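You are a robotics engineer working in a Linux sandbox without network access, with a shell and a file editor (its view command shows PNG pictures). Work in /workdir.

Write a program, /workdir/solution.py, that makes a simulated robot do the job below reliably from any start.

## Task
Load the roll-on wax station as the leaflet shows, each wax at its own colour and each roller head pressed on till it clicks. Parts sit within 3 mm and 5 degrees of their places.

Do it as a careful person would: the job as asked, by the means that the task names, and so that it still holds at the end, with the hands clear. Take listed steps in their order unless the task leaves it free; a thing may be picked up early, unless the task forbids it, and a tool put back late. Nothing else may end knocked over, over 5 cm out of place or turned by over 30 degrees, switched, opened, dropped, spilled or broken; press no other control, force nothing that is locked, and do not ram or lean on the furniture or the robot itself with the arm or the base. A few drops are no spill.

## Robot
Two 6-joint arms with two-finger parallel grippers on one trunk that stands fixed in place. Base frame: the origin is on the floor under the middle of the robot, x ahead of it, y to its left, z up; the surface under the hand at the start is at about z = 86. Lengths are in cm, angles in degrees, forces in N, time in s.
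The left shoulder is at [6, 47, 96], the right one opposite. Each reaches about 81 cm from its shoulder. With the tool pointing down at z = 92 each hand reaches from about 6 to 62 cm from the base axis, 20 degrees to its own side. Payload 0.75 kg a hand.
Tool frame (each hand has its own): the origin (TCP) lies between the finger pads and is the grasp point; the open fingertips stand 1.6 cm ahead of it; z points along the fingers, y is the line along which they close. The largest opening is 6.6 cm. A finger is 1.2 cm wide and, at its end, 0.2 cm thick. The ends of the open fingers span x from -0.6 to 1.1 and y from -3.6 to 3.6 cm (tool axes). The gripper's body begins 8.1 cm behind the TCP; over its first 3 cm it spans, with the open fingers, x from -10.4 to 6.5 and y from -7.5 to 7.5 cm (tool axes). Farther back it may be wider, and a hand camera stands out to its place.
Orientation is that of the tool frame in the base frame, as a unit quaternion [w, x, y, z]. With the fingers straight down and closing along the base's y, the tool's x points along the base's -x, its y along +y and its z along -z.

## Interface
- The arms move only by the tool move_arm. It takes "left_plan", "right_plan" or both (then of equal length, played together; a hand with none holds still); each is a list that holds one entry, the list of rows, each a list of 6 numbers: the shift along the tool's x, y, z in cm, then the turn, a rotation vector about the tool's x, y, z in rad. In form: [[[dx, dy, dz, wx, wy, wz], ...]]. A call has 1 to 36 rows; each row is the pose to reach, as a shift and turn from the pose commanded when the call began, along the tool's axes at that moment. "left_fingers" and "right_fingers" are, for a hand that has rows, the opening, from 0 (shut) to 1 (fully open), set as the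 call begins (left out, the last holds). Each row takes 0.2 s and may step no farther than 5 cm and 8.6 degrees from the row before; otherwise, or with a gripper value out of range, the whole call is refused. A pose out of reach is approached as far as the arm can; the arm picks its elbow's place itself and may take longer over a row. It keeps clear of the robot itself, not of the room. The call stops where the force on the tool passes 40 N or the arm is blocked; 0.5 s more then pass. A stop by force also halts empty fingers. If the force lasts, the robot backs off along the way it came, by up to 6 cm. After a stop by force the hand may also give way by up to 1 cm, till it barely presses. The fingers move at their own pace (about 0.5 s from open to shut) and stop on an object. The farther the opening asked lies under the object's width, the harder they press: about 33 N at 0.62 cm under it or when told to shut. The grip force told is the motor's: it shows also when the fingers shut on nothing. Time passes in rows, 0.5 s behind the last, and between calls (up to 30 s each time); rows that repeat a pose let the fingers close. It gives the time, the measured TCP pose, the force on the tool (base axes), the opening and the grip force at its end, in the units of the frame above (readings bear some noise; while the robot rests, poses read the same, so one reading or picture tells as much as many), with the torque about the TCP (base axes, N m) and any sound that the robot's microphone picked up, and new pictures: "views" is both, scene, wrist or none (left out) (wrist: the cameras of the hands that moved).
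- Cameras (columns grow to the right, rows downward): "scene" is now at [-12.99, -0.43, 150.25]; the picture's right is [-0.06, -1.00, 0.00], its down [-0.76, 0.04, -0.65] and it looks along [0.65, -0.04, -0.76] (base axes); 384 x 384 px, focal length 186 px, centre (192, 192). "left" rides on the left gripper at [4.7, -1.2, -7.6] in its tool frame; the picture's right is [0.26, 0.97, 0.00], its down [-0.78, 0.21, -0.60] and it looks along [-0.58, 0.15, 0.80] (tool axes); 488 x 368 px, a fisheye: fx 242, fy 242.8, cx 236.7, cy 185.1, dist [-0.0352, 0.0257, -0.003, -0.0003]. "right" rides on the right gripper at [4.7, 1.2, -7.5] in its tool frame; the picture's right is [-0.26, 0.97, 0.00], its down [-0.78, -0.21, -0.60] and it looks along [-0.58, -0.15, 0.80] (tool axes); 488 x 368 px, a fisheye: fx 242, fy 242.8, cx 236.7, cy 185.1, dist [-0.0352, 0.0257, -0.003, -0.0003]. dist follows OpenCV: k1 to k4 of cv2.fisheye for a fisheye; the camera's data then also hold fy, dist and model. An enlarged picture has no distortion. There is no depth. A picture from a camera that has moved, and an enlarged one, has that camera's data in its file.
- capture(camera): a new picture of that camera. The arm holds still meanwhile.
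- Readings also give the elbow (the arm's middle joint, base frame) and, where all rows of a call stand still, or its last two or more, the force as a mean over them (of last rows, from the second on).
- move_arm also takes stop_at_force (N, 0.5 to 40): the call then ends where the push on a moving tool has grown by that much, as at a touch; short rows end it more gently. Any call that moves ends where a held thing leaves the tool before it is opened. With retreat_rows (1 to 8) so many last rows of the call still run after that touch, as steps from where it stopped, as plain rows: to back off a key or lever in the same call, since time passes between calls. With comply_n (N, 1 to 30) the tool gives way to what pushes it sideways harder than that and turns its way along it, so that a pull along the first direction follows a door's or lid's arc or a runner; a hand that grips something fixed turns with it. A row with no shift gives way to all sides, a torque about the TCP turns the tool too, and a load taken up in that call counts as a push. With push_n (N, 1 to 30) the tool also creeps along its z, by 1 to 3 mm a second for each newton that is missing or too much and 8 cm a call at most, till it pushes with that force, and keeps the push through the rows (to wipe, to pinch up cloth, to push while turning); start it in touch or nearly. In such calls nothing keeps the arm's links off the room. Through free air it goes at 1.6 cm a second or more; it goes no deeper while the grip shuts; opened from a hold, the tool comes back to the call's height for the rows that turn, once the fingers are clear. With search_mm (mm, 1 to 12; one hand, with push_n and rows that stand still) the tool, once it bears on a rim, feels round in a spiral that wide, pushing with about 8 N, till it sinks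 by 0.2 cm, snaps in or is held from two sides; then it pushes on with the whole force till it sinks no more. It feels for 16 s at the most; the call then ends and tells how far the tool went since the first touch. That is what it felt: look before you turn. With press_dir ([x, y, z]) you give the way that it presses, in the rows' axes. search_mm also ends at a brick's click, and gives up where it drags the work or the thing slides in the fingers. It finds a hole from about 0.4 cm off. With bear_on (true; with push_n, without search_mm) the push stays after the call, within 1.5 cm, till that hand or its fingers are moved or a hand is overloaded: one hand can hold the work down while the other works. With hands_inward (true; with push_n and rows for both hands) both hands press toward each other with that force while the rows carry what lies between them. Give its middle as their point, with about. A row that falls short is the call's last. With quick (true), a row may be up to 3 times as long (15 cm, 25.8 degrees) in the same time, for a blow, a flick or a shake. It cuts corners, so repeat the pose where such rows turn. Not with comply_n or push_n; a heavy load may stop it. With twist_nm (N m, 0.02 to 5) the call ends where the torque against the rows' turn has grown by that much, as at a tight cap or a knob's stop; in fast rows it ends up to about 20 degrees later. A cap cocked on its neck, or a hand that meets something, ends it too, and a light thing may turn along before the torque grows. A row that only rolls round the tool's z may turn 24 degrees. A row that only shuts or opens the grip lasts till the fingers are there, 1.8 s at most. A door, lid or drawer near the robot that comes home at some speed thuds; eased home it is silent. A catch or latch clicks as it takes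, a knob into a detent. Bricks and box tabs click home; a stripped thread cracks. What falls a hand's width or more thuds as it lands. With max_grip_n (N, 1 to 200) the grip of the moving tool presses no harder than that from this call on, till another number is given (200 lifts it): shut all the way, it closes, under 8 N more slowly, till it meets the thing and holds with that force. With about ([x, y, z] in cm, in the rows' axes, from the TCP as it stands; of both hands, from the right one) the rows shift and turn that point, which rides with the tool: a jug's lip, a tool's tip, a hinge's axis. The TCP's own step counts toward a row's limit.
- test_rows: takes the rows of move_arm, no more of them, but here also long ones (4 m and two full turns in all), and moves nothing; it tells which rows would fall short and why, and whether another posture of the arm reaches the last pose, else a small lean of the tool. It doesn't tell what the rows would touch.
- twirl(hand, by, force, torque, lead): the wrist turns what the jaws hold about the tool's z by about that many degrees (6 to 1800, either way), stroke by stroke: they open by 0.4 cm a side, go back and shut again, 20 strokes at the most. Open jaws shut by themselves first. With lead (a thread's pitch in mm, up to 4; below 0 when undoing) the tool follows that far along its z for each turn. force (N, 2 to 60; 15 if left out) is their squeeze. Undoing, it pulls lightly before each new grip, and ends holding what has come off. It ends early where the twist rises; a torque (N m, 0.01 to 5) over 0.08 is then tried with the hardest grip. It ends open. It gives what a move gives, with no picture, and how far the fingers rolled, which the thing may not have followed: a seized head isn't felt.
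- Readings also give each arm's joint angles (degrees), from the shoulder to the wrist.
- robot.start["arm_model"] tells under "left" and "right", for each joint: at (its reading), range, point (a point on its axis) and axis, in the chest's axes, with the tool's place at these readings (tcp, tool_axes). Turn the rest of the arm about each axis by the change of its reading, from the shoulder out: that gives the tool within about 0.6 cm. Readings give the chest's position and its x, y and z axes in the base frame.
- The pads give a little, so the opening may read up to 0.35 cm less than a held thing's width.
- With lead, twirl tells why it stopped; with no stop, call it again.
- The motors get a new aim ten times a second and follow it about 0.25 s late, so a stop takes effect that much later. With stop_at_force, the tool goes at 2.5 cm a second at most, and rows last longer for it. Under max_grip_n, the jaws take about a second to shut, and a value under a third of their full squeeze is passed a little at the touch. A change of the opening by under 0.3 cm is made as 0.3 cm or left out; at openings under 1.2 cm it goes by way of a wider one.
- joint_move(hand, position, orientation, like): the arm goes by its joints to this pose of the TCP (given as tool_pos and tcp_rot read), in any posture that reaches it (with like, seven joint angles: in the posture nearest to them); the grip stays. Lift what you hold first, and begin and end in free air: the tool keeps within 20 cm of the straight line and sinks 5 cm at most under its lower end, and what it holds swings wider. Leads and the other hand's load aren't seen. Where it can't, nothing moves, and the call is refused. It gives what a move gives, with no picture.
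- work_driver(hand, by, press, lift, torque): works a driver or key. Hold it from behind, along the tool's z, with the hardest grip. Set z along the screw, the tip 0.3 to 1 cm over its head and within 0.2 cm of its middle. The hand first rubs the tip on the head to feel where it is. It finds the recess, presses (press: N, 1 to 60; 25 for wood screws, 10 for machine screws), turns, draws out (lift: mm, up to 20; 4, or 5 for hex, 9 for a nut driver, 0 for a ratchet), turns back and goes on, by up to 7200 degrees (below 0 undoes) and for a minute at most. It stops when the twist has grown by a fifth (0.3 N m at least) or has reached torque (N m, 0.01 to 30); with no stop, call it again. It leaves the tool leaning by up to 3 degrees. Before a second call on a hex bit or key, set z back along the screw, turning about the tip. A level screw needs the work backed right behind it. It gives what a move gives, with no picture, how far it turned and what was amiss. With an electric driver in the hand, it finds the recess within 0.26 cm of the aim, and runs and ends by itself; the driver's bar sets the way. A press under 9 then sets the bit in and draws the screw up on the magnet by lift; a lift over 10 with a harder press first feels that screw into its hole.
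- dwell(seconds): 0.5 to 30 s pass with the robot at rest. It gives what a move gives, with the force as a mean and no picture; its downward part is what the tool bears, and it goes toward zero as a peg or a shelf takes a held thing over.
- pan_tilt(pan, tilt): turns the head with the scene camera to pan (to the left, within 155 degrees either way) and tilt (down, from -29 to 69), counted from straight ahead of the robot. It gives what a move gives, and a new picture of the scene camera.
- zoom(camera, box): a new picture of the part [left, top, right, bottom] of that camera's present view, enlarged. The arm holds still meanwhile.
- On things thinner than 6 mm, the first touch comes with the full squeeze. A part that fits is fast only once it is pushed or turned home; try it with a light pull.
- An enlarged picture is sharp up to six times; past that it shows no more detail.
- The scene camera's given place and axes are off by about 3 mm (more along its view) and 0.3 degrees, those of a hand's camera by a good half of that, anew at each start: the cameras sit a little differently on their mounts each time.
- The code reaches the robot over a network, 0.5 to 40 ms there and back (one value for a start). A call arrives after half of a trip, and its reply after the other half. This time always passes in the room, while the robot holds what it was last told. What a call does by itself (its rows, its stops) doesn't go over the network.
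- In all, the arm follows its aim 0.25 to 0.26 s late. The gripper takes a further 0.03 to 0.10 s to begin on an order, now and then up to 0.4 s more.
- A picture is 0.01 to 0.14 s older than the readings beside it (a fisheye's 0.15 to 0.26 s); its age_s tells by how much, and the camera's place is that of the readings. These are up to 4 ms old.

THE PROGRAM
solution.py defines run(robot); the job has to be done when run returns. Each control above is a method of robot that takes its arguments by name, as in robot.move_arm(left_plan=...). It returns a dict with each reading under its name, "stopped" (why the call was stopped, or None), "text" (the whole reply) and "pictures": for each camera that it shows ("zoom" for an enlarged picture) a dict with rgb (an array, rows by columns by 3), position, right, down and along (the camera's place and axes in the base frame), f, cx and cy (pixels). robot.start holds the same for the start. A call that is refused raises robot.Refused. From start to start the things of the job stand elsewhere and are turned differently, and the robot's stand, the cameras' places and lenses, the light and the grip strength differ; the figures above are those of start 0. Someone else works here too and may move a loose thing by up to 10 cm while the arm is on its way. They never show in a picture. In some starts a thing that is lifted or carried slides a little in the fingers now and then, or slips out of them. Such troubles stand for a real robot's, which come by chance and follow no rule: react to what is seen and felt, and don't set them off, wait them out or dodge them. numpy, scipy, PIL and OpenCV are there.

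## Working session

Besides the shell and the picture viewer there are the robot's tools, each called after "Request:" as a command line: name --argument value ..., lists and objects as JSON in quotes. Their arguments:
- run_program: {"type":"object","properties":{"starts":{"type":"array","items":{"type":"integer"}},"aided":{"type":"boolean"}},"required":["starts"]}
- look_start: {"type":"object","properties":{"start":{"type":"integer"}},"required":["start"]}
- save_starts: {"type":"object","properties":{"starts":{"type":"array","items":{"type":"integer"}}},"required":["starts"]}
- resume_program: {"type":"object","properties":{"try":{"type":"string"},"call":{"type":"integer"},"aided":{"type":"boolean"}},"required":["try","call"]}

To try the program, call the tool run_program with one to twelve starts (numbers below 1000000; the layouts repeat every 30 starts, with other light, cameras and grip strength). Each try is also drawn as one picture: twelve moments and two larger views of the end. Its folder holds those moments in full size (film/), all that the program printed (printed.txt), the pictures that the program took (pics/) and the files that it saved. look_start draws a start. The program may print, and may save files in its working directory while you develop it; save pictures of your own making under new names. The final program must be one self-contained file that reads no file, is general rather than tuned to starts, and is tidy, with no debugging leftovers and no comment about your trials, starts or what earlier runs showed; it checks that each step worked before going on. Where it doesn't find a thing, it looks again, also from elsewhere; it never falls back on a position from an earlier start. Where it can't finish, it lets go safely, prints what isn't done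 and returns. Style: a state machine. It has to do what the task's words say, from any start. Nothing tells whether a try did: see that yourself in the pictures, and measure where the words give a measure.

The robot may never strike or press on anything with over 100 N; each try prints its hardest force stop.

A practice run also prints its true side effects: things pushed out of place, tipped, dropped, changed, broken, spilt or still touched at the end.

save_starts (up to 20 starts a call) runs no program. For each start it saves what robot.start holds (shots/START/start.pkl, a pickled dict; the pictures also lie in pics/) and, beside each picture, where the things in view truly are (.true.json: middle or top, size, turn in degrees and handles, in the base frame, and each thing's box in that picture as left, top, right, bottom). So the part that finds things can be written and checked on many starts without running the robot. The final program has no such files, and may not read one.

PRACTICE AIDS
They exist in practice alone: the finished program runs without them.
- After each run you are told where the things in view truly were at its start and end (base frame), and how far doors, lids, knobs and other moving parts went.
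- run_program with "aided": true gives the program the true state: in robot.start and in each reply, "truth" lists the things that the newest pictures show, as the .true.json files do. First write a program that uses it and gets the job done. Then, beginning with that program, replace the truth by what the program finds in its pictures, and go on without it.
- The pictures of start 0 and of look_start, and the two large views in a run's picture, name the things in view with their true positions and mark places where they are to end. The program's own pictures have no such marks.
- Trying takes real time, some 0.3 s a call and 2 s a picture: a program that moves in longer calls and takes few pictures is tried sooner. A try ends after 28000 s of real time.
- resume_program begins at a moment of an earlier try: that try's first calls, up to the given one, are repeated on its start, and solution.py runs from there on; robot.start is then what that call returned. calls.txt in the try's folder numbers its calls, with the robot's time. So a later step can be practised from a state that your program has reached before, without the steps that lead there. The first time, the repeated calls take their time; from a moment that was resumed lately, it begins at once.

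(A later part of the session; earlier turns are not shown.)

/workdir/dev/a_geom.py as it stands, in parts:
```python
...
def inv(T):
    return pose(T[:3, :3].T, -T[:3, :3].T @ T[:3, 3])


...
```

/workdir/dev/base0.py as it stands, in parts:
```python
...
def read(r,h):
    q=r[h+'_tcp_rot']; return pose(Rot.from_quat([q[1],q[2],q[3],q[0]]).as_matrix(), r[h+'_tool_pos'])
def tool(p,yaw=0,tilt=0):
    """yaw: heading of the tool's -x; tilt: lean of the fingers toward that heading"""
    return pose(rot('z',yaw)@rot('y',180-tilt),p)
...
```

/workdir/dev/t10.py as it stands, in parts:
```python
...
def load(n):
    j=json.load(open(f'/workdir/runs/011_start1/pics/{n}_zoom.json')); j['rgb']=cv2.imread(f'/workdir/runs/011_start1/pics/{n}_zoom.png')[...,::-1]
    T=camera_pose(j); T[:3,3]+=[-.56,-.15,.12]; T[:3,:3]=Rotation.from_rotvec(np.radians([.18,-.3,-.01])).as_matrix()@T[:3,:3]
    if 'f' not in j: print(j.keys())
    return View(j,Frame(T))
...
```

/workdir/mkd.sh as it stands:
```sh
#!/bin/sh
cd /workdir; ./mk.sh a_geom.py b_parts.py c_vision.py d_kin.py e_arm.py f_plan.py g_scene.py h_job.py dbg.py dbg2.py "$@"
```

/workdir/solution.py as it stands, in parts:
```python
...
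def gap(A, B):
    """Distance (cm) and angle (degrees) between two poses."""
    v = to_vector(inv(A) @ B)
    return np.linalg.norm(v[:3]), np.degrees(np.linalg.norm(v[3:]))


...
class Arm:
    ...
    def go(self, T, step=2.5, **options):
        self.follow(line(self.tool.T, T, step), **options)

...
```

```bash
cd /workdir; cat dev/g_scene.py
```

```text
# ---------------------------------------------------------------- keeping track of the table

ORDER = ("heater", "refill", "head", "cover")
# Heights of a part's underside in the frame of what carries it: at the first touch, at the mouth, and at rest.
FIRST_TOUCH = {"heater": 3.4, "refill": 9.8, "head": 11.18, "cover": 2.8}
MOUTH = {"heater": 3.4, "refill": 9.8, "head": 11.18, "cover": 1.57}
SEAT = {"heater": 1.42, "refill": 1.58, "head": 10.35, "cover": 0.45}
COUNTER = np.array([(18.0, -52.0), (62.0, 58.0)])       # the part of it that the hands reach
STANDING = spread(0.25, 0.25, 0.02, 0.2, 0.2, 3.0)
FIRM = spread(0.1, 0.1, 0.03, 0.1, 0.1, 0.4)
SETTLING = spread(0.2, 0.2, 0.4, 0.8, 0.8, 2.0)
PROPPED = spread(0.3, 0.3, 0.3, 2.5, 2.5, 3.0)
NESTED = spread(0.06, 0.06, 0.05, 0.4, 0.4, 0.8)
TOOL = spread(0.3, 0.3, 0.3, 0.7, 0.7, 0.7)
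NEAR = (6, 4, 3)                                        # px within which edges are sought
# How a load may have moved in the fingers: its drop and spread, the poses to try, and how much must speak for it.
SHIFTS_IN_HAND = ((0.0, spread(0.12, 0.04, 0.12, 0.6, 1.5, 0.6), 0, 0),
                  (0.0, spread(0.15, 0.04, 0.15, 0.6, 2.0, 0.6), 300, 5),
                  (1.0, spread(0.15, 0.04, 0.6, 0.6, 2.0, 0.6), 600, 8),
                  (0.0, spread(0.8, 0.04, 0.8, 0.6, 12.0, 0.6), 2000, 20))


def shown(counts, share=0.6):
    """Whether the counts of edge points (found and due, by view) show a thing: all together, or clearly in one view."""
    found, due = counts.T
    return found.sum() > share * due.sum() + 8 or (found > (share + 0.1) * due + 8).any()


def belied(counts, share=0.55):
    """Whether a thing should show but doesn't."""
    found, due = counts.sum(0)
    return found < share * due - 8 and not shown(counts)


def merit(counts, share=0.5):
    """How much speaks for a fit. A view that shows nothing may be blinded, and weighs little."""
    found, due = counts.T
    return np.maximum(found - share * due, -0.1 * due).sum()


def found_share(counts):
    found, due = counts.sum(0)
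    return found / (due + 8)


def restore_poses(poses):
    for frame, T in poses.items():
        frame.T = T


def backing(tally, thing):
    """The counts of a thing, with those of the parts that it carries."""
    return sum(counts for body, counts in tally.items() if body.rides_on(thing))


def bare(views, head):
    """Whether a head shows as vivid as the refill under it; through a cover it looks pale."""
    for view in views:
        front = 1.08 * np.sign(apply(inv(head.world), view.camera.world[:3, 3])[1])
        above, below = (view.saturation(apply(head.world, box(np.linspace(-1.8, 1.8, 9), [front], [z]))) for z in (0.8, -0.6))
        if above and below and above > 0.7 * below:
            return True
    return False


class Scene:
    """The arms, the things on the table, and the looking that keeps their poses true."""

    def __init__(self, robot):
        self.robot = robot
        self.arms = [Arm(robot, side) for side in ("left", "right")]
        self.lens = robot.start["pictures"]["scene"]
        self.camera = Frame(camera_pose(self.lens))
        self.dock, self.tray = Thing("dock"), Thing("tray")
        self.parts = [Thing(kind, colour if kind in ("refill", "head") else "")
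                      for kind in ("refill", "heater", "head", "cover") for colour in COLOURS]
        self.stacks = [[self.dock] for _ in COLOURS]
        self.first_views, self.failed_grips = [], []
        self.levelled = False
        self.searches = 0           # for what is missing now

    @property
    def things(self):
        return [thing for thing in [self.dock, self.tray] + self.parts
                if thing.located and (self.dock.located or not thing.rides_on(self.dock))]

    @property
    def loose(self):
        return [part for part in self.parts if part.located and part.parent is None]

    @property
    def missing(self):
        return [thing for thing in [self.dock, self.tray] + self.parts if not thing.located]

    @property
    def bases_located(self):
        return self.dock.located and self.tray.located

    @property
    def thorough(self):
        return self.searches > 1

    def with_riders(self, thing):
        return [thing] + [part for part in self.parts if part.rides_on(thing) and part is not thing]

    def room(self, without=None):
        held = [arm.load for arm in self.arms]
        return Room(self.dock, self.tray, [part for part in self.parts if part.located and part not in held + [without]])

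    def hidden(self, points, without):
        eye = self.camera.T[:3, 3]
        return np.any([thing.hides(eye, points) for thing in self.things if thing is not without], axis=0)

    def next_kind(self, bay):
        return (ORDER + (None,))[len(self.stacks[bay]) - 1]

    def suits(self, part, bay):
        return part.kind == self.next_kind(bay) and part.colour in ("", COLOURS[bay])

    def seat(self, bay, heights=SEAT):
        """The pose of a bay's next part, at one of the heights of its kind."""
        kind = self.next_kind(bay)
        across = ((bay - 1) * BAY_PITCH, BAY_Y) if kind == "heater" else (0, 0)
        return self.stacks[bay][-1].world @ shift(*across, heights[kind])

    def adopt_seated(self):
        """Counts loose parts that sit in their places as assembled."""
        for part, bay in product(self.loose, range(3)):
            if self.suits(part, bay):
                seat = min(self.seat(bay), self.seat(bay) @ HALF_TURN, key=lambda T: gap(T, part.world)[1])
                distance, angle = gap(seat, part.world)
                if part.clicked or part.kind != "head" and distance < 0.45 and angle < 6:
                    part.parent = self.stacks[bay][-1]
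                    part.T = part.home = inv(part.parent.world) @ seat
                    self.stacks[bay].append(part)

    def lose(self, thing):
        thing.attach(None)
        thing.located = thing.stance_felt = False
        thing.last_seen, self.searches = thing.middle, 0
        for stack in self.stacks:
            if stack[-1] is thing and thing is not self.dock:
                stack.pop()

    def prior(self, thing):
        if thing.kind not in ORDER:
            return thing.settled(TABLE), FIRM
        if thing.rides_on(self.dock):
            return thing.home, NESTED
        return thing.T.copy(), thing.own(SETTLING if thing.raised else PROPPED if self.on_rim(thing) else STANDING)

    def on_rim(self, part):
        return np.ptp(self.floor(part.corners)) > 0

    # ---- pictures

    def turn_head(self, pan):
        correction = inv(camera_pose(self.lens)) @ self.camera.T
        self.lens = self.robot.pan_tilt(pan=pan, tilt=40)["pictures"]["scene"]
        self.camera = Frame(camera_pose(self.lens) @ correction)

    def view(self, picture, camera):
        return View(picture, camera, [frame for arm in self.arms for frame in [arm.tool, *arm.fingers, *arm.links]])

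    def zoom(self, points, arm=None):
        """An enlarged view of the points, from the scene camera or from a hand."""
        name, lens, camera, least = (arm.side, arm.lens, arm.camera, 220) if arm else ("scene", self.lens, self.camera, 64)
        whole = View(lens, camera)
        pixels = whole.pixels(np.array(points))
        low, high = pixels.min(0), pixels.max(0)
        side = min(max(least, 1.15 * (high - low).max()), whole.size.min())
        corner = np.clip((low + high - side) / 2, 0, whole.size - side)
        reply = self.robot.zoom(camera=name, box=np.r_[corner, corner + side].round().astype(int).tolist())
        return self.view(reply["pictures"]["zoom"], camera)

    def strips(self, area, width):
        """Views of the scene camera that cover an area in strips."""
        (near, right), (far, left) = area
        cuts = np.linspace(right, left, int((left - right) / width) + 2)
        return [self.zoom(box((near, far), ys, [TABLE]) + box([far - 4], ys, [TABLE + 12])).frozen()
                for ys in zip(cuts, cuts[1:])]

    @staticmethod
    def area(points, margin):
        points = np.reshape(points, (-1, 3))[:, :2]
        return np.clip([points.min(0) - margin, points.max(0) + margin], *COUNTER)

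    def look(self, arm, points, movers, doubt=1.0):
        """Finds the tool, its load and the movers anew. Returns each thing's count of edge points."""
        views = [self.zoom(points, arm), self.zoom(points)]
        things, load = self.things, arm.load
        fixed = [thing for thing in things if thing is not load]
        priors = {**{thing: self.prior(thing) for thing in movers}, arm.tool: (arm.tool.T.copy(), doubt * TOOL)}
        if doubt > 0.5:
            sweep(views, fixed + arm.fingers, things, arm.tool, doubt * TOOL, (8, 4), 600)
        for part in set(movers) & set(self.loose):
            sweep(views, [part], things, part, priors[part][1], (8, 4), 300)
        tally = self.fit_with_load(views, arm, priors) if load else refine(views, things + arm.fingers, things, priors, NEAR)
        arm.sighted(tally)
        for part in set(movers) & set(self.loose):
            if part.kind == "cover" and not (part.raised or part.stance_felt) and found_share(tally[part]) < 0.78:
                tally[part] = self.tell_stance(views, part, tally[part])
        return tally

    def fit(self, views, thing, start, sigma):
        """Fits a thing, with what it carries, from a rough pose. Returns its counts."""
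        thing.T, bodies = start, self.with_riders(thing)
        blockers = list({*self.things, *bodies})
        sweep(views, bodies, blockers, thing, sigma, (4, 2), 400)
        return backing(refine(views, bodies, blockers, {thing: (start, 2 * sigma)}, (5, 4, 3)), thing)

    def tell_stance(self, views, cover, counts):
        """A cover looks much the same on any side. Takes another stance if that fits clearly better."""
        floor = self.floor(cover.middle[None])[0]
        spot, R = shift(*cover.middle[:2], floor), cover.settled(floor)[:3, :3]
        fits = [(found_share(counts) + 0.12, counts, cover.T)]
        for angle in (90, 180):
            cover.T = spot @ cover.resting(R @ rot("x", angle))
            counts = self.fit(views, cover, cover.T, cover.own(1.5 * STANDING))
            fits.append((found_share(counts), counts, cover.T))
        _, counts, cover.T = max(fits, key=lambda fit: fit[0])
        return counts

    def fit_with_load(self, views, arm, priors):
        """Fits all with the load where it was gripped, unless it has clearly slid down or been knocked."""
        arm.plumb_hold()
        things, start, fits = self.things, {frame: frame.T for frame in [*priors, arm.hold]}, []
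        for drop, sigma, count, handicap in SHIFTS_IN_HAND:
            restore_poses(start)
            arm.hold.T = expected = arm.hold.T @ shift(z=drop)
            if count:
                sweep(views, [arm.load], things, arm.hold, sigma, (8, 4), count)
            tally = refine(views, things + arm.fingers, things, {**priors, arm.hold: (expected, sigma)}, NEAR)
            fits.append((merit(sum(tally.values()), 0.5) - handicap, tally, {frame: frame.T for frame in start}))
        _, tally, poses = max(fits, key=lambda fit: fit[0])
        restore_poses(poses)
        return tally

    def check(self):
        """Looks whether all is where it was, and counts what isn't as missing. Returns whether all was."""
        things = self.things
        views = self.strips(self.area([thing.corners for thing in things], 1), 28)
        poses = {thing: thing.T for thing in things if thing.parent is None}
        tally = refine(views, things, things, {thing: self.prior(thing) for thing in poses})
        restore_poses(poses)            # one camera tells distances poorly
        gone = [thing for thing in poses if belied(backing(tally, thing), 0.55 * thing.strictness)]
        if self.dock.located and self.dock not in gone:
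            gone += [top for *below, top in self.stacks if below and not top.clicked
                     and (bare(views, top.parent) if top.kind == "cover" else belied(tally[top], 0.3 * top.strictness))]
        for thing in gone:
            self.lose(thing)
        return not gone

    # ---- searching

    def park(self, arms, aside=38):
        for arm in arms:
            target = tool_down((24, aside * np.sign(arm.shoulder[1]), TABLE + 31), 0, 0)
            if gap(arm.tool.T, target)[0] < 4:
                continue
            if self.missing:            # it may stand anywhere
                arm.rise(max(0.0, TABLE + (20 if arm.sightings else 29) - arm.lowest))
            if arm.sightings:
                arm.travel(self.room(), target)
            else:
                arm.follow(swung(arm.shoulder, arm.tool.T, target))

    def calibrate_mount(self, arm, pictures):
        """The hand's camera sits a little off its given place; the open fingers in its pictures tell how far."""
        fingers = Frame(np.eye(4), [Hull(finger_corners(s, arm.opening, False)) for s in (1, -1)], arm.tool)
        views = [View(picture, arm.camera) for picture in pictures]
        given, sigma = arm.camera.T.copy(), spread(0.15, 0.15, 0.2, 0.2, 0.2, 0.2)
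        sweep(views, [fingers], [], arm.camera, 1.3 * sigma, (8, 4, 2))
        refine(views, [fingers], [], {arm.camera: (given, sigma)}, (5, 3))

    def look_down(self, arm, point):
        """A view from high above the point. It also shows how far the arm's readings are off."""
        self.park([other for other in self.arms if other is not arm])
        work = np.r_[self.dock.corners, self.tray.corners]
        point = np.clip(point, work.min(0), work.max(0) - (0, 6, 0))
        way = unit((point - arm.shoulder) * (1, 1, 0))
        stands = np.array([tool_down(np.r_[point[:2], TABLE + 24] - back * way, np.degrees(np.arctan2(way[1], way[0])), 6)
                           for back in range(6, 45)])
        arm.travel(self.room(), stands[(strain(arm.shoulder, stands) < 2).argmax()], None if arm.load else FULL_OPENING)
        picture = self.robot.capture(camera=arm.side)["pictures"][arm.side]
        view, things, read = self.view(picture, arm.camera), self.things, arm.tool.T.copy()
        sigma = 2 * TOOL if arm.sightings else spread(1.2, 1.2, 1, 3, 3, 3)
        if not arm.sightings:
            self.calibrate_mount(arm, [arm.lens, picture])
        for part in (1, 0.5):
            sweep([view], things, things, arm.tool, part * sigma, (10, 5, 3), 3000)
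        arm.sighted(refine([view], things, things, {arm.tool: (read, 1.6 * sigma)}))
        return view.frozen()

    def floor(self, points):
        heights = np.full(len(points), TABLE)
        for base, top in ((self.tray, TRAY_FLOOR), (self.dock, TABLE + self.dock.size[2])):
            if base.located:
                heights[(np.abs(apply(inv(base.T), points)[:, :2]) < base.size[:2] / 2).all(1)] = top
        return heights

    def hits(self, views, thing, area):
        """Poses in the area at which the thing may rest, the likeliest first."""
        masks, bodies = [view.unexplained(self.things) for view in views], self.with_riders(thing)
        step = 0.3 + thing.size.max() / 40
        count = {"dock": 1, "tray": 1, "head": 4, "cover": 4 if self.thorough else 1}.get(thing.kind, 3)
        stances = list(STANCES.values())[:count]
        rests = []
        for stance in stances:
            radius = np.linalg.norm(apply(thing.resting(stance), thing.bulk)[:, :2], axis=1).max()
            period = 180 if abs(stance[2, 2]) > 0.5 and thing.kind != "dock" else 360
            rests += [thing.resting(rot("z", yaw) @ stance) for yaw in np.arange(0, period, np.degrees(1.3 * step / radius))]
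        grid, hits = step * np.array(list(product(range(-10, 10), range(-10, 10), [0]))), []
        for x, y in product(*[np.arange(low, high, 20 * step) + 10 * step for low, high in area.T]):
            places = grid[(grid[:, :2] + (x, y) < area[1] + step).all(1)] + (x, y, 0)
            places[:, 2] = self.floor(places)
            pixels = [view.pixels(places + UP) for view in views]
            near = [k for k, view in enumerate(views) if view.inside(pixels[k]).any()]
            if not near or thing.colour and max(look_up(views[k].cue(thing.colour) * masks[k], pixels[k]).max() for k in near) < 0.6:
                continue
            for rest in rests:
                thing.T = shift(x, y, TABLE) @ rest
                scores = scan([views[k] for k in near], [masks[k] for k in near], bodies, places - (x, y, TABLE), 0.6 * step)
                for _ in range(3):
                    best = places[scores.argmax()]
                    hits.append((scores.max(), shift(*best) @ rest))
                    scores[np.linalg.norm(places - best, axis=1) < 3] = -1
        return [T for _, T in sorted(hits, key=lambda hit: -hit[0])]

    def collides(self, thing):
        points = 0.7 * apply(thing.world, fill(thing.bulk, 1.0)) + 0.3 * thing.middle
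        return any(other.shape[0].hull.distance(apply(inv(other.world), points)).min() < -0.1
                   for other in self.things if other.kind in ORDER and not other.rides_on(thing))

    def in_background(self, part):
        """Whether what was taken for a part on the bare table was there already in the first pictures."""
        if self.floor(part.middle[None])[0] > TABLE:
            return False
        T = part.T
        counts = refine(self.first_views, [part], [part], {part: (T, part.own(STANDING))}, (4, 3))[part]
        part.T = T
        return shown(counts, 0.45)

    def find(self, views, thing, hits):
        """Fits a thing at the best of the hits and at the seats that it suits, and keeps the best fit if it is good."""
        tries = []
        for thing.T in hits:
            gaps = [(distance, angle) for distance, angle in (gap(thing.T, T) for T in tries) if distance < 3]
            if len(gaps) < 3 and all(distance > 1.5 or 25 < angle < 155 for distance, angle in gaps) and not self.collides(thing):
                tries.append(thing.T)
            if len(tries) == (12 if self.thorough else 7):
                break
        seats = [self.seat(bay, heights) for bay in range(3) for heights in (SEAT, MOUTH)
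                 if thing.last_seen is not None and self.suits(thing, bay)
                 and not (thing.kind == "cover" and bare(views, self.stacks[bay][-1]))]
        fits = []
        lying = spread(0.4, 0.4, 0.03 if self.levelled else 0.4, 0.2, 0.2, 40 / thing.size.max())
        for k, thing.T in enumerate(tries + seats):
            seated, part = k >= len(tries), thing.kind in ORDER
            sigma = thing.own(SETTLING if thing.raised else PROPPED if part and self.on_rim(thing) else lying)
            share = 0.6 if part and not seated else 0.45        # the others are partly hidden
            counts = self.fit(views, thing, thing.T, NESTED if seated else sigma)
            if merit(counts, share - 0.1) > 0 and shown(counts, share):
                if seated or not (self.collides(thing) or part and self.in_background(thing)):
                    fits.append((merit(counts, share), thing.T))
        if fits:
            thing.T, thing.located = max(fits, key=lambda fit: fit[0])[1], True
            in_place = thing.last_seen is not None and np.linalg.norm(thing.middle - thing.last_seen) < 0.8
            thing.false_alarms = thing.false_alarms + 1 if in_place else 0

    def find_missing(self, views, kinds):
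        hits = {}
        for thing in self.missing:
            if thing.kind in kinds:
                last = thing.T
                if thing.name not in hits:
                    hits[thing.name] = self.hits(views, thing, self.likely_area(thing))
                self.find(views, thing, hits[thing.name])
                if not thing.located:
                    thing.T = last

    def likely_area(self, thing):
        places = [other.last_seen for other in self.missing if other.name == thing.name and other.last_seen is not None]
        if thing.kind not in ORDER:
            return self.area(places, 16) if places and thing is self.dock and not self.thorough else COUNTER
        area = COUNTER if self.thorough else self.area(places, 16) if places else self.area(self.tray.corners, 0)
        return np.minimum(area, [self.tray.corners[:, 0].max() + CLUTTER[-1][0], np.inf])

    def search(self):
        """Looks for all that is missing: from the scene camera, then from above with the hands.

        A second search is thorough: it covers the whole counter, with the head turned and the hands in other places.
        """
        self.searches += 1
        self.park(self.arms, 48 if self.thorough else 38)
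        self.turn_head(12 if self.thorough else 4)
        if not self.bases_located:
            views = self.strips(COUNTER, 40)
            self.find_missing(views, ("dock", "tray"))
            if self.bases_located and not self.levelled:
                self.level_camera(views)
                self.first_views = views
        if not (self.bases_located and self.missing):
            return
        areas = [self.likely_area(part) for part in self.missing]
        views = self.strips(np.array([np.min(areas, (0, 1)), np.max(areas, (0, 1))]), 24)
        self.find_missing(views, ("refill", "heater"))
        if not any(arm.sightings for arm in self.arms):
            self.level_camera(views + [self.zoom(self.dock.corners)])
        for ahead, aside in ((-4, 24), (8, 20)) if self.thorough else ((0, 9), (10, 9)):
            if self.missing:
                middle = self.tray.middle if self.missing[0].last_seen is None else self.missing[0].last_seen
                views += [self.look_down(arm, middle + (ahead, aside * np.sign(arm.shoulder[1]), 0)) for arm in self.arms[::-1]]
                self.find_missing(views, ORDER)

    def level_camera(self, views):
        """Corrects the scene camera's pose by the known sizes of the things on the level table."""
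        things, priors = self.things, {self.camera: (self.camera.T.copy(), spread(0.3, 0.3, 0.8, 0.35, 0.35, 0.35))}
        for thing in things:
            floor = self.floor(thing.middle[None])[0] if thing.kind in ORDER else TABLE
            priors[thing] = thing.settled(floor), thing.own(spread(1, 1, 0.01, 0.05, 0.05, 3))
        refine(views, things, things, priors, (8, 8, 5, 3))
        self.levelled = True
```

```bash
cd /workdir; ls runs | tail -8; ls runs/024* | head -30; cat tv.sh; cat dev/dbg.py dev/dbg2.py
```

```text
024_start133
024_start134
024_start135
024_start136
024_start137
024_start33
024_start93
024_start95
runs/024_start123:
calls.txt
film
film.png
log.pkl
look000.jpg
look001.jpg
look002.jpg
look003.jpg
look004.jpg
look005.jpg
look006.jpg
look007.jpg
look008.jpg
look009.jpg
look010.jpg
look011.jpg
look012.jpg
look013.jpg
look014.jpg
look015.jpg
look016.jpg
look017.jpg
look018.jpg
look019.jpg
look020.jpg
look021.jpg
look022.jpg
look023.jpg
look024.jpg
#!/bin/sh
# usage: tv.sh RUN from to   (compact trace)
grep -v -E "^[0-9]+ (PICK|ENTER|LOWER|RELEASE|SET_DOWN)$" runs/$1/trace.txt | sed -E 's/ BELIED.*//; s/mis \[[^]]*\] all [0-9/+]* //; s/ real [0-9]+//; s/  +/ /g' | grep -v "check#.*True $" | cut -c1-${4:-220} | sed -n "$2,$3p"
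import pickle,sys,json,time
sys.path.insert(0,'/workdir')
from tools import mont
np.set_printoptions(formatter={'float':lambda x:f'{x:.2f}'.rstrip('0').rstrip('.').replace('-0.','-.').replace('0.','.',1 if abs(x)<1 else 0) or '0'},linewidth=200)
def wdiff(A,B): return np.r_[B[:3,3]-A[:3,3], np.degrees(Rotation.from_matrix(B[:3,:3]@A[:3,:3].T).as_rotvec())]
def overlay(view,bodies,blockers,k=2):
    im=cv2.resize(view.rgb[...,::-1].clip(0,255).astype(np.uint8),None,fx=k,fy=k,interpolation=cv2.INTER_CUBIC)
    e=Edges(view,bodies,blockers)
    for p in e.pixels: cv2.circle(im,tuple(np.round(((p+.5)*k-.5)*8).astype(int)),int(4*k),(0,0,255),-1,cv2.LINE_AA,3)
    return im
def tcol(n): return 'honey' if 'honey' in n or 'yellow' in n else 'rose' if 'rose' in n or 'pink' in n else 'azulene'
def truth_things(things):
    out=[]
    for t in things:
        n=t['name']
        if 'size' not in t: continue
        k='dock' if 'dock' in n else 'tray' if 'parts tray' in n else 'heater' if 'cartridge' in n else 'refill' if 'refill' in n else 'head' if 'roller head' in n else 'cover' if 'dust' in n else None
        if k is None: continue
        R=rot('z',t['yaw'])@rot('x',t['tilt'])
        f=Thing(k,tcol(n) if k in('refill','head') else ''); f.T=pose(R,t['centre'])@shift(0,0,-t['size'][2]/2); f.t=t; f.located=True
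        if k=='tray': f.T[2,3]=TABLE
        out.append(f)
    return out
COUNT=[0]
def nodes(sc): return [sc.dock,sc.tray]+sc.parts+[a.hold for a in sc.arms]
def snap(sc):
    N=nodes(sc); ix=lambda f:None if f is None else N.index(f)
    return dict(things=[(t.T.copy(),ix(t.parent),t.located,t.last_seen,t.home,t.clicked) for t in N[:14]],stacks=[[ix(t) for t in s] for s in sc.stacks],cam=sc.camera.T.copy(),lens={k:v for k,v in sc.lens.items() if k!='rgb'},lev=sc.levelled,searches=sc.searches,
      arms=[(list(a.sightings),a.tool.T.copy(),a.hold.T.copy(),a.camera.T.copy(),ix(a.load),{k:v for k,v in a.reply.items() if k.startswith(a.side) or k=='stopped'}) for a in sc.arms])
def unsnap(sc,d):
    N=nodes(sc); ob=lambda i:None if i is None else N[i]
    for t,v in zip(N,d['things']): t.T,t.parent,t.located,t.last_seen,t.home,t.clicked=v[0].copy(),ob(v[1]),*v[2:]
    sc.stacks=[[N[i] for i in s] for s in d['stacks']]; sc.camera.T=d['cam'].copy(); sc.levelled=d['lev']; sc.searches=d.get('searches',0); sc.lens={**sc.lens,**d.get('lens',{k:v for k,v in [l for l in sc.robot.log if l[0]=='pan_tilt'][0][1]['pictures']['scene'].items() if k!='rgb'})}
    for a,v in zip(sc.arms,d['arms']): a.sightings=list(v[0]); a.note(v[5]); a.tool.T,a.hold.T,a.camera.T,a.load=v[1].copy(),v[2].copy(),v[3].copy(),ob(v[4]); a.aim=a.q+SAG
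import traceback,builtins
TR=open('trace.txt','w'); NOW=[0,time.time()]
def tr(*a): print(f'{NOW[0]:.0f}',*a,file=TR,flush=True)
def cs(c): return '+'.join(f'{f:.0f}/{d:.0f}' for f,d in c)
class Rec:
    def __init__(s,robot): s.r=robot; s.start=robot.start; s.Refused=robot.Refused; s.log=[('start',s.strip(robot.start))]; s.keys=set(s.start)
    def strip(s,r): return {k:({c:{a:b for a,b in p.items() if a!='rgb'} for c,p in v.items()} if k=='pictures' else v) for k,v in r.items()}
    def __getattr__(s,n):
        def f(**k):
            r=getattr(s.r,n)(**k); s.log.append((n,s.strip(r))); NOW[0]=r.get('time_s',NOW[0])
            new={k:v for k,v in r.items() if k not in s.keys and not any(w in k for w in('joints allow','times; it','mean force','taken','stop','text'))}
            if new or r.get('stopped'): tr('REPLY',len(s.log)-1,r.get('stopped'),new)
            return r
        return f
    def save(s): pickle.dump(s.log,open('log.pkl','wb')); pickle.dump(SNAPS,open('snaps.pkl','wb'))
LAST={}; LASTS={}
_refine=refine
def refine(views,bodies,blockers,priors,*a):
    t=_refine(views,bodies,blockers,priors,*a); LAST.update(views=views,priors=priors,tally=t); return t
def wrap(cls,name,after):
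    f=getattr(cls,name)
    def g(self,*a,**k):
        r=f(self,*a,**k); after(self,r,*a,**k); return r
    setattr(cls,name,g)
def save_views(sc,views,tag):
    n=COUNT[0]; COUNT[0]+=1
    ims=[overlay(v,sc.things,sc.things,1) for v in views]; h=max(i.shape[0] for i in ims)
    cv2.imwrite(f'look{n:03d}.jpg',np.hstack([np.pad(i,((0,h-i.shape[0]),(0,0),(0,0))) for i in ims]),[1,88]); return f'{tag}#{n}'
def a_look(sc,t,arm,points,movers,doubt=1):
    s=f"  {save_views(sc,LAST['views'],'look')} {arm.side[0]} mis {arm.sightings[-1][1].round(1)} all {cs(sum(t.values()))}"
    for f,(T,sg) in LAST['priors'].items():
        v=to_vector(inv(T)@f.T); body=arm.load if f is arm.hold else arm.fingers[0] if f is arm.tool else f
        s+=f' | {"hold" if f is arm.hold else "tool" if f is arm.tool else f.kind} {v[:3]}{np.degrees(v[3:]).round(1)} {cs(t[body]) if body in t else ""}'
    s+=''.join(f' BELIED {b.name} {cs(t[b])}' for b in sc.things if belied(t[b]) and b.kind!='tray' and b.home is None)
    tr(s)
wrap(Scene,'look',a_look)
wrap(Scene,'look_down',lambda sc,v,arm,p:tr(' ',save_views(sc,[v],'down'),arm.side,arm.sightings[-1][1].round(1),cs(sum(LAST['tally'].values()))))
wrap(Scene,'check',lambda sc,ok:tr(' ',save_views(sc,LAST['views'],'check'),ok,' '.join(f"{b.name[:1]}{b.kind[:4]}:{c.sum(0)[0]:.0f}/{c.sum(0)[1]:.0f}" for b,c in LAST['tally'].items() if c.sum(0)[0]<.7*c.sum(0)[1])))
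wrap(Scene,'find_missing',lambda sc,r,views,kinds:tr(' ',save_views(sc,views,'find'),kinds,'missing',[t.name for t in sc.missing if t.kind in kinds]))
wrap(Scene,'lose',lambda sc,r,t:tr('  LOST',t.name,t.last_seen))
def a_find(sc,r,views,t,hits):
    if t.located and t.last_seen is not None: tr('  FOUND',t.name,t.middle,'up',t.world[2,:3])
wrap(Scene,'find',a_find)
JOB=[None]; SNAPS=[]
def snapping(cls,name):
    f=getattr(cls,name)
    def g(self,*a,**k):
        a=a+tuple(k.values()); sc=getattr(self,'scene',self); N=nodes(sc)
        args=(sc.arms.index(a[0]),a[1],[N.index(m) for m in a[2]],*a[3:]) if name=='look' else a
        SNAPS.append((name,COUNT[0],len(sc.robot.log),args,snap(sc))); return f(self,*a)
    setattr(cls,name,g)
for n in('look','check','search'): snapping(Scene,n)
snapping(Job,'choose_move')
def a_contact(tag):
    def f(arm,r,*a,**k):
        j=JOB[0]
        if arm.load and j.move and (tag=='steer' or k.get('free') is False):
            tr('   ',tag,wdiff(j.over_seat(MOUTH) if j.move.final else j.move.goal,arm.load.world),'F',arm.force,'w',arm.opening)
    return f
wrap(Arm,'go',a_contact('go')); wrap(Arm,'steer',a_contact('steer'))
def a_choose(j,ok,kind):
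    m=j.move
    if ok: tr('MOVE',m.part.name,m.part.middle,m.arm.side,'final' if m.final else 'to',m.goal[:3,3],f'tilt {np.degrees(np.arcsin(-(m.part.world@m.grip.take)[2,0])):.0f} w {m.grip.width} cost {m.cost:.1f} call {len(j.robot.log)-1} real {time.time()-NOW[1]:.0f}')
wrap(Job,'choose_move',a_choose)
wrap(Arm,'touch_down',lambda a,r,*k:r or tr('   NOTOUCH'))
def state_logger(name):
    f=getattr(Job,name)
    def g(self):
        tr(name.upper())
        try: return f(self)
        except Exception as e: tr('TROUBLE',repr(e)); raise
    setattr(Job,name,g)
for n in 'search pick set_down enter lower press release recover finish'.split(): state_logger(n)
def run(robot):
    robot=Rec(robot)
    try:
        JOB[0]=Job(robot); JOB[0].run()
    finally: robot.save(); print(f'real {time.time()-NOW[1]:.0f} s, moves {JOB[0].moves}, troubles {JOB[0].troubles}')
```

```bash
cd /workdir; grep -n "MOVE" runs/024_start123/trace.txt | cut -c1-200; cat > dev/pk.py <<'E'
"""for each pick in the logs: how the tool moved in the correction steps before closing"""
import pickle,glob,sys,numpy as np
rows=[]
for d in sorted(glob.glob('runs/02[04]_start*')+glob.glob('runs/019_start*')):
    try: log=pickle.load(open(d+'/log.pkl','rb'))
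    except Exception: continue
    mv=[(i,r) for i,(n,r) in enumerate(log) if n=='move_arm']
    for side in('left','right'):
        for k in range(5,len(mv)):
            w0,w1=mv[k-1][1][side+'_grip_width'],mv[k][1][side+'_grip_width']
            if w0-w1>0.6 and mv[k][1][side+'_gripper_force']>15 and mv[k-1][1][side+'_gripper_force']<10:
                # go back till a non move call
                j=k-1; seq=[]
                while j>0 and mv[j][0]==mv[j+1][0]-1: seq.append(mv[j][1]); j-=1
                seq=seq[::-1]
                z=[r[side+'_tool_pos'][2] for r in seq]; F=[np.linalg.norm(r[side+'_contact_force']) for r in seq]
                rows.append((d,mv[k][0],side,z,F,w1))
print(len(rows))
import collections
print(collections.Counter(len(r[3]) for r in rows))
for r in rows:
    if len(r[3])>=3 and (max(r[4])>13 or np.ptp(r[3][-3:])>0.6): print(r[0][5:],r[1],r[2],np.round(r[3],2),np.round(r[4]),r[5])
E
python3 dev/pk.py | cut -c1-170 | head -50
```

```text
7:78 MOVE heater [44.55 9.25 91.3] left final [38.02 22.68 87.42] tilt 30 w 3.7 cost 0.4 call 17 real 435
29:144 MOVE heater [45.08 -.62 91.31] left final [38.94 30.63 87.42] tilt 30 w 3.7 cost 5.7 call 57 real 604
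48:184 MOVE heater [45.64 -10.48 91.31] right to [46.09 -3.09 86.4] tilt 30 w 3.7 cost 13.7 call 94 real 731
67:224 MOVE heater [46.27 -3.04 91.34] left final [39.84 38.61 87.41] tilt 40 w 3.7 cost 6.4 call 127 real 851
84:282 MOVE azulene refill [38.57 -1.02 92] left final [38 22.68 89.01] tilt 30 w 2.2 cost 0.9 call 165 real 987
105:330 MOVE rose refill [37.66 4.42 92] left final [38.9 30.65 89.03] tilt 30 w 2.2 cost 0.5 call 205 real 1137
125:378 MOVE honey refill [39.22 -8.76 91.99] left final [39.69 38.58 89.13] tilt 40 w 2.2 cost 6.6 call 244 real 1287
680
Counter({1: 461, 2: 128, 4: 53, 3: 38})
019_start49 155 left [94.55 95.03 95.2 ] [ 9.  8. 26.] 3.64
019_start49 488 left [88.07 88.2  88.95 88.08] [ 6.  9. 14. 21.] 2.73
019_start60 295 left [96.26 95.86 96.39 96.75] [12. 27.  8. 11.] 2.15
019_start60 379 left [95.87 96.37 96.51 96.71] [14.  6. 11. 12.] 2.15
019_start60 728 left [88.28 88.27 88.27 88.28] [ 9. 16.  6.  5.] 2.15
019_start62 30 left [95.62 95.05 94.82] [5. 4. 4.] 3.64
019_start62 269 left [96.41 96.2  96.28 96.71] [ 5. 18. 13. 18.] 2.12
019_start63 66 left [95.53 95.54 95.96] [13. 16. 20.] 3.63
019_start64 302 left [97.04 96.87 97.39] [ 8. 24.  7.] 2.13
019_start64 62 right [94.41 94.83 95.18] [12.  8. 10.] 3.64
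019_start66 169 left [95.69 95.7  95.89 95.62] [ 6.  9.  5. 17.] 3.62
019_start67 431 left [96.59 96.49 96.12 96.7 ] [ 6.  5. 23.  8.] 2.12
019_start67 911 left [88.35 88.33 88.41 88.65] [ 6. 20. 19. 20.] 2.12
019_start67 1124 left [88.61 88.61 88.61 88.64] [14.  3.  5.  3.] 2.73
019_start67 186 right [97.28 97.06 97.13 97.31] [ 8. 17. 18. 19.] 4.93
019_start69 479 left [87.96 87.93 87.96 87.98] [ 5.  7. 15. 11.] 2.12
019_start73 134 left [95.3  95.44 96.06] [13. 21. 26.] 3.63
019_start73 477 left [88.7  88.69 89.12] [ 8.  9. 15.] 2.11
020_start100 145 left [96.22 96.33 96.84] [11.  9.  6.] 4.93
020_start100 216 left [95.68 95.67 95.81 96.08] [11.  6. 14. 13.] 3.64
020_start100 324 left [96.69 96.56 96.68 96.81] [ 5. 14. 20.  8.] 2.13
020_start100 181 right [95.72 95.19 95.51 96.08] [ 6. 18.  8.  6.] 3.64
020_start102 129 left [94.12 94.   94.46 95.02] [10. 16. 24. 18.] 3.64
020_start108 67 left [96.32 96.08 95.79] [ 6.  6. 19.] 3.64
020_start49 98 left [94.69 94.66 94.64 94.97] [14.  6. 26. 13.] 3.64
020_start49 429 left [88.12 88.1  88.2  88.09] [ 7. 24.  8. 11.] 2.73
020_start75 264 left [96.12 96.52 96.52 96.7 ] [10.  7. 17.  9.] 2.14
020_start91 316 left [97.01 97.16 97.17 97.14] [ 6.  8. 18.  8.] 2.12
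020_start92 30 left [95.89 95.2  94.81] [ 5.  4. 16.] 3.64
020_start95 177 left [95.79 95.76 95.81 95.97] [ 5.  5. 16. 13.] 3.64
020_start95 247 left [96.54 96.26 96.81] [ 6. 18.  9.] 2.13
020_start95 351 left [96.49 96.36 96.79] [ 5. 20.  8.] 2.13
020_start97 29 left [95.21 95.11 95.4  95.09] [ 5.  6. 10. 25.] 3.63
020_start97 541 left [88.45 88.45 88.39 88.47] [ 4. 13.  2. 17.] 4.93
020_start98 31 left [95.65 95.39 95.21 95.91] [ 6. 13. 17.  7.] 3.64
020_start98 425 left [88.67 88.54 88.29 88.28] [ 6. 14. 18.  8.] 2.74
024_start123 139 left [95.56 95.15 95.46 96.28] [ 7. 23.  7.  6.] 3.63
024_start123 255 left [96.47 96.47 97.07 97.7 ] [ 8. 27. 25. 17.] 2.11
024_start125 339 left [96.85 96.54 96.23 96.45] [ 5. 12. 18.  7.] 2.13
024_start125 563 left [88.56 88.33 88.58] [ 6. 14. 10.] 2.11
024_start129 212 left [94.56 94.87 95.14 95.38] [12.  7. 24. 14.] 3.64
024_start133 224 left [97.41 97.14 97.39] [ 6. 16.  9.] 2.13
024_start134 143 left [96.2  96.72 96.51] [ 7. 19. 13.] 3.65
024_start134 426 left [88.3  88.13 88.14 88.51] [ 4. 18. 18. 15.] 4.92
024_start134 658 left [88.3  88.3  88.29 88.29] [ 7. 11. 14. 12.] 2.74
024_start135 224 left [96.58 97.14 96.86] [12. 17.  9.] 2.13
024_start135 408 left [88.71 88.56 88.19 88.26] [ 5.  4. 14.  4.] 2.1
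024_start135 617 left [88.66 88.65 88.76] [ 7. 16. 10.] 2.73
```

```bash
cd /workdir; cat dev/rp.py | head -60; cat > dev/pk2.py <<'E'
import pickle,glob,sys,numpy as np,collections
K=['dock','tray']+[k for k in('refill','heater','head','cover') for _ in range(3)]
H=collections.defaultdict(list)
for d in sorted(glob.glob('runs/02[04]_start*')+glob.glob('runs/019_start*')):
    try: S=pickle.load(open(d+'/snaps.pkl','rb'))
    except Exception: continue
    last=[None,None]
    for name,cnt,call,args,sn in S:
        for a,arm in enumerate(sn['arms']):
            l=arm[4]
            if l is not None and l!=last[a]:
                T=sn['things'][l][0]; pad=np.linalg.inv(T)[:3,3]
                H[K[l]].append((pad[2],pad[0],d[5:],call,a))
            last[a]=l
for k,v in H.items():
    z=np.array([x[0] for x in v]); print(k,len(z),np.percentile(z,[0,2,10,25,50,75,90,98,100]).round(2))
    for x in sorted(v,reverse=True)[:6]: print('   ',round(x[0],2),round(x[1],2),*x[2:])
E
python3 dev/pk2.py
```

```text
import glob,os
for f in 'a_geom.py b_parts.py c_vision.py d_kin.py e_arm.py f_plan.py g_scene.py dbg.py'.split()+(['h_job.py'] if 'class Job' in open('/workdir/dev/h_job.py').read() else []): exec(compile(open('/workdir/dev/'+f).read(),f,'exec'))
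from layouts import things as true_list
class Done(BaseException): pass
class Replay:
    Refused=KeyError
    def __init__(s,run):
        s.dir=glob.glob(f'/workdir/runs/{run}')[0]; s.log=pickle.load(open(s.dir+'/log.pkl','rb')); s.k=1; s.n=int(s.dir.split('start')[-1])
        files=sorted([f for f in glob.glob(s.dir+'/pics/*.png') if not os.path.basename(f).startswith('000')],key=lambda f:int(os.path.basename(f).split('_')[0]))
        s.start=s.log[0][1]
        for c,p in s.start['pictures'].items(): p['rgb']=cv2.imread(f'{s.dir}/pics/000_{c}.png')[...,::-1]
        for n,r in s.log[1:]:
            for c,p in r.get('pictures',{}).items(): p['file']=files.pop(0) if files else None
    def next(s,n):
        if n=='move_arm' and (s.k>=len(s.log) or s.log[s.k][0]!=n): return s.last
        while s.k<len(s.log) and s.log[s.k][0]!=n:
            if s.log[s.k][0]=='move_arm' and getattr(s,'scene',None):
                for a in s.scene.arms: a.note(s.log[s.k][1])
            s.k+=1
        if s.k>=len(s.log): raise Done
        r=s.log[s.k][1]; s.k+=1
        if n=='move_arm': s.last=r
        return {**r,'pictures':{c:{**p,'rgb':cv2.imread(p['file'])[...,::-1]} for c,p in r.get('pictures',{}).items()}}
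    def __getattr__(s,n):
        if n in('scene','last','snaps'): raise AttributeError
        return lambda **k:s.next(n)
def errors(sc,n):
    B=truth_things(true_list(n%30)); pairs=[]
    for t in sc.things:
        b=min([b for b in B if b.name==t.name],key=lambda b:np.linalg.norm(b.middle-t.middle)); pairs.append((t,b)); B.remove(b)
    P=np.array([t.middle for t,b in pairs]); Q=np.array([b.middle for t,b in pairs]); d=np.median(P-Q,0); out=[]
    for t,b in pairs:
        ang=min(gap(b.T,t.world)[1],gap(b.T@HALF_TURN,t.world)[1] if t.kind!='dock' else 999); out.append((t.name,np.linalg.norm((t.middle-b.middle-d)),ang))
    return d,out
def restore(run,name,n,r=None):
    r=r or Replay(run); r.k=1; sc=Scene(r); r.scene=sc
    if not hasattr(r,'snaps'): r.snaps=pickle.load(open(r.dir+'/snaps.pkl','rb'))
    _,_,r.k,args,d=[s for s in r.snaps if s[0]==name and s[1]<=n][-1]; unsnap(sc,d); r.last=[l[1] for l in r.log[:r.k] if 'left_tool_pos' in l[1]][-1]
    if name=='look': N=nodes(sc); args=(sc.arms[args[0]],args[1],[N[i] for i in args[2]],*args[3:])
    return sc,args
_send=Arm.send
def send(arm,aims,opening=None):
    with suppress(Trouble): _send(arm,aims,opening)
Arm.send=send
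heater 163 [7.55 7.69 7.78 7.86 7.96 8.6  8.73 8.86 9.14]
    9.14 -0.14 024_start123 143 0
    9.01 0.05 024_start133 72 0
    8.92 0.04 024_start93 71 0
    8.87 -0.04 019_start73 60 0
    8.83 1.49 024_start126 115 1
    8.77 0.03 020_start92 73 1
refill 148 [ 9.1   9.15  9.26  9.32  9.4   9.47  9.53  9.8  10.36]
    10.36 -0.09 024_start123 259 0
    9.92 -0.03 024_start33 257 0
    9.84 0.01 020_start106 169 0
    9.8 -0.03 024_start129 252 0
    9.78 -0.02 020_start100 253 0
    9.71 0.04 019_start63 252 0
head 177 [0.64 0.75 0.8  0.88 0.93 0.99 1.06 1.14 1.21]
    1.21 -0.08 019_start73 480 0
    1.16 -0.06 024_start133 373 0
    1.14 -0.05 019_start60 731 0
    1.14 0.0 024_start93 441 1
    1.14 0.0 024_start93 474 0
    1.13 -0.17 024_start125 566 0
cover 183 [0.81 0.94 1.15 1.22 1.29 1.34 1.39 1.44 1.79]
    1.79 0.12 020_start106 504 1
    1.57 -0.11 020_start106 405 0
    1.51 0.03 024_start134 661 0
    1.45 -0.03 024_start136 422 0
    1.44 0.03 024_start137 689 1
    1.43 -0.16 020_start108 763 0
```

```bash
cd /workdir; cat > dev/pk3.py <<'E'
import pickle,sys,numpy as np
np.set_printoptions(precision=2,suppress=True,linewidth=200)
for d,c in (('024_start123',255),('024_start123',139),('020_start102',129),('020_start100',181)):
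    log=pickle.load(open(f'runs/{d}/log.pkl','rb')); side='right' if c==181 else 'left'
    print(d,c)
    calls=open(f'runs/{d}/calls.txt').read().splitlines()
    for i in range(c-5,c+1):
        n,r=log[i]
        if n=='move_arm': print(i,np.array(r[side+'_tool_pos']),np.delete(r[side+'_joint angles'],2),np.array(r[side+'_contact_force']),r[side+'_grip_width'])
print(calls[178][:400])
E
python3 dev/pk3.py; sed -n 125,135p runs/024_start123/trace.txt | cut -c1-260
```

```text
024_start123 255
251 [38.4  -8.46 96.47] [ 53.1  40.5  54.9  26.8  55.4 -50.8] [ 3.7 -4.2  5.4] 3.12
252 [38.39 -8.45 96.47] [ 53.1  40.4  55.1  26.9  55.2 -50.7] [ 15.6 -22.1   1.3] 3.12
253 [38.26 -8.18 97.07] [ 53.1  39.3  56.   26.7  55.2 -50.6] [ 14.4 -20.5  -0.1] 3.12
254 [38.27 -8.42 97.7 ] [ 53.1  39.2  55.3  27.2  55.3 -51.1] [-10.5  13.3  -4.1] 3.12
255 [38.21 -8.43 97.81] [ 53.1  39.2  55.   27.3  55.7 -51.1] [-11.7  14.    0.1] 2.11
024_start123 139
135 [45.34 -2.66 95.56] [ 43.3  41.4  55.2  32.1  59.  -61.8] [ 3.7 -3.8  5.1] 4.64
136 [45.37 -2.53 95.15] [ 43.3  41.4  55.8  31.9  58.4 -61.5] [ 17.5 -15.3   0. ] 4.64
137 [45.27 -2.45 95.46] [ 43.3  41.2  55.5  31.7  59.1 -61.8] [ 3.6 -2.3 -5.8] 4.64
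138 [45.43 -2.7  96.28] [ 43.3  41.2  54.3  31.8  59.5 -61.6] [ 4.1 -3.  -3.6] 4.64
139 [45.56 -2.73 96.34] [ 43.4  41.1  54.4  31.7  59.1 -61.7] [ 19.2 -17.5   0.3] 3.63
020_start102 129
125 [45.24 -0.11 94.12] [ 44.3  43.2  50.2  19.7  68.8 -51.7] [ 6.7 -5.8  4.3] 5.14
126 [45.24 -0.12 94.  ] [ 44.3  43.2  50.4  19.7  68.6 -51.8] [ 10.8 -11.9  -1.3] 5.14
127 [45.15 -0.11 94.46] [ 44.3  42.4  51.   20.   68.3 -52.2] [ 16.3 -17.    0.2] 5.14
128 [45.21 -0.07 95.02] [ 44.2  41.9  51.   20.   68.3 -52.1] [ 12.8 -13.1  -0.7] 5.14
129 [45.25 -0.   95.05] [ 44.2  41.9  51.   19.8  68.4 -52.1] [ 10.  -10.5   0.1] 3.64
020_start100 181
177 [ 50.71 -11.01  95.72] [ 26.5  34.4  68.4  42.1  65.9 -81.3] [2.8 0.3 5.1] 5.11
178 [ 50.4  -10.84  95.19] [ 26.8  34.4  69.6  42.6  65.  -81.7] [16.   8.  -1.1] 5.11
179 [ 50.46 -10.85  95.51] [ 26.8  34.2  69.3  42.3  65.2 -81.6] [ 4.8  3.1 -6.1] 5.11
180 [ 50.59 -10.72  96.08] [ 26.8  34.2  68.3  42.3  65.8 -81.3] [-0.3 -0.1 -5.5] 5.11
181 [ 50.57 -10.69  96.17] [ 26.8  34.1  68.3  42.5  65.8 -81.6] [ 7.2  3.9 -0.6] 3.64
179 285.7 s move_arm
378 MOVE honey refill [39.22 -8.76 91.99] left final [39.69 38.58 89.13] tilt 40 w 2.2 cost 6.6 call 244 real 1287
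378 PICK
386   check#46 True arefi:0/2
386   look#47 l mis [.8 .7 -1 -1.3 .2 -2.5] all 637/836+946/1079 | refill [.06 .06 .08][-.4 -.1 1.6] 123/151+190/192 | tool [.15 -.21 .08][-.2 .2 .2] 53/91+50/50
394 ENTER
412   check#48 True hrefi:6/138 arefi:55/103
412   look#49 l mis [1.1 .3 -.8 -1.2 -.5 -2.1] all 229/360+747/821 | dock [-.01 .06 .04][-.2 .1 -.2] 25/25+217/253 | heater [-.03 -.01 .05][.5 -.2 -.1] 18/22+129/144 | tool [-.01 -.07 0][-.2 -0 .2] 41/83+0/0 | hold [.09 -0 1][1.7 .3 .2] 100/152+162/163
416 REPLY 264 stopped in row 6 (left hand): the held thing left the tool; the commanded pose is now the measured one {}
416 TROUBLE Trouble('the left arm stopped: stopped in row 6 (left hand): the held thing left the tool; the commanded pose is now the measured one')
416 RECOVER
417   LOST honey refill [39.75 38.51 103.71]
```

```bash
cd /workdir; cp -r dev/old/v21 /tmp/v21.bak 2>/dev/null; mkdir -p dev/old/v24; cp dev/?_*.py dev/old/v24/; python3 - <<'E'
p='dev/h_job.py'; s=open(p).read()
a='''        for _ in range(3):
            if gap(arm.tool.T, target)[0] > 0.2:
                arm.go(target, 1.0)
'''
b='''        for tolerance in (0.22, 0.26, 0.3, 0.35, 0.4):
            if gap(arm.tool.T, target)[0] > tolerance:
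                arm.go(target, 1.0)
'''
assert s.count(a)==1; open(p,'w').write(s.replace(a,b))
E
./mkd.sh; wc -l solution.py
```

```text
1954 solution.py
```

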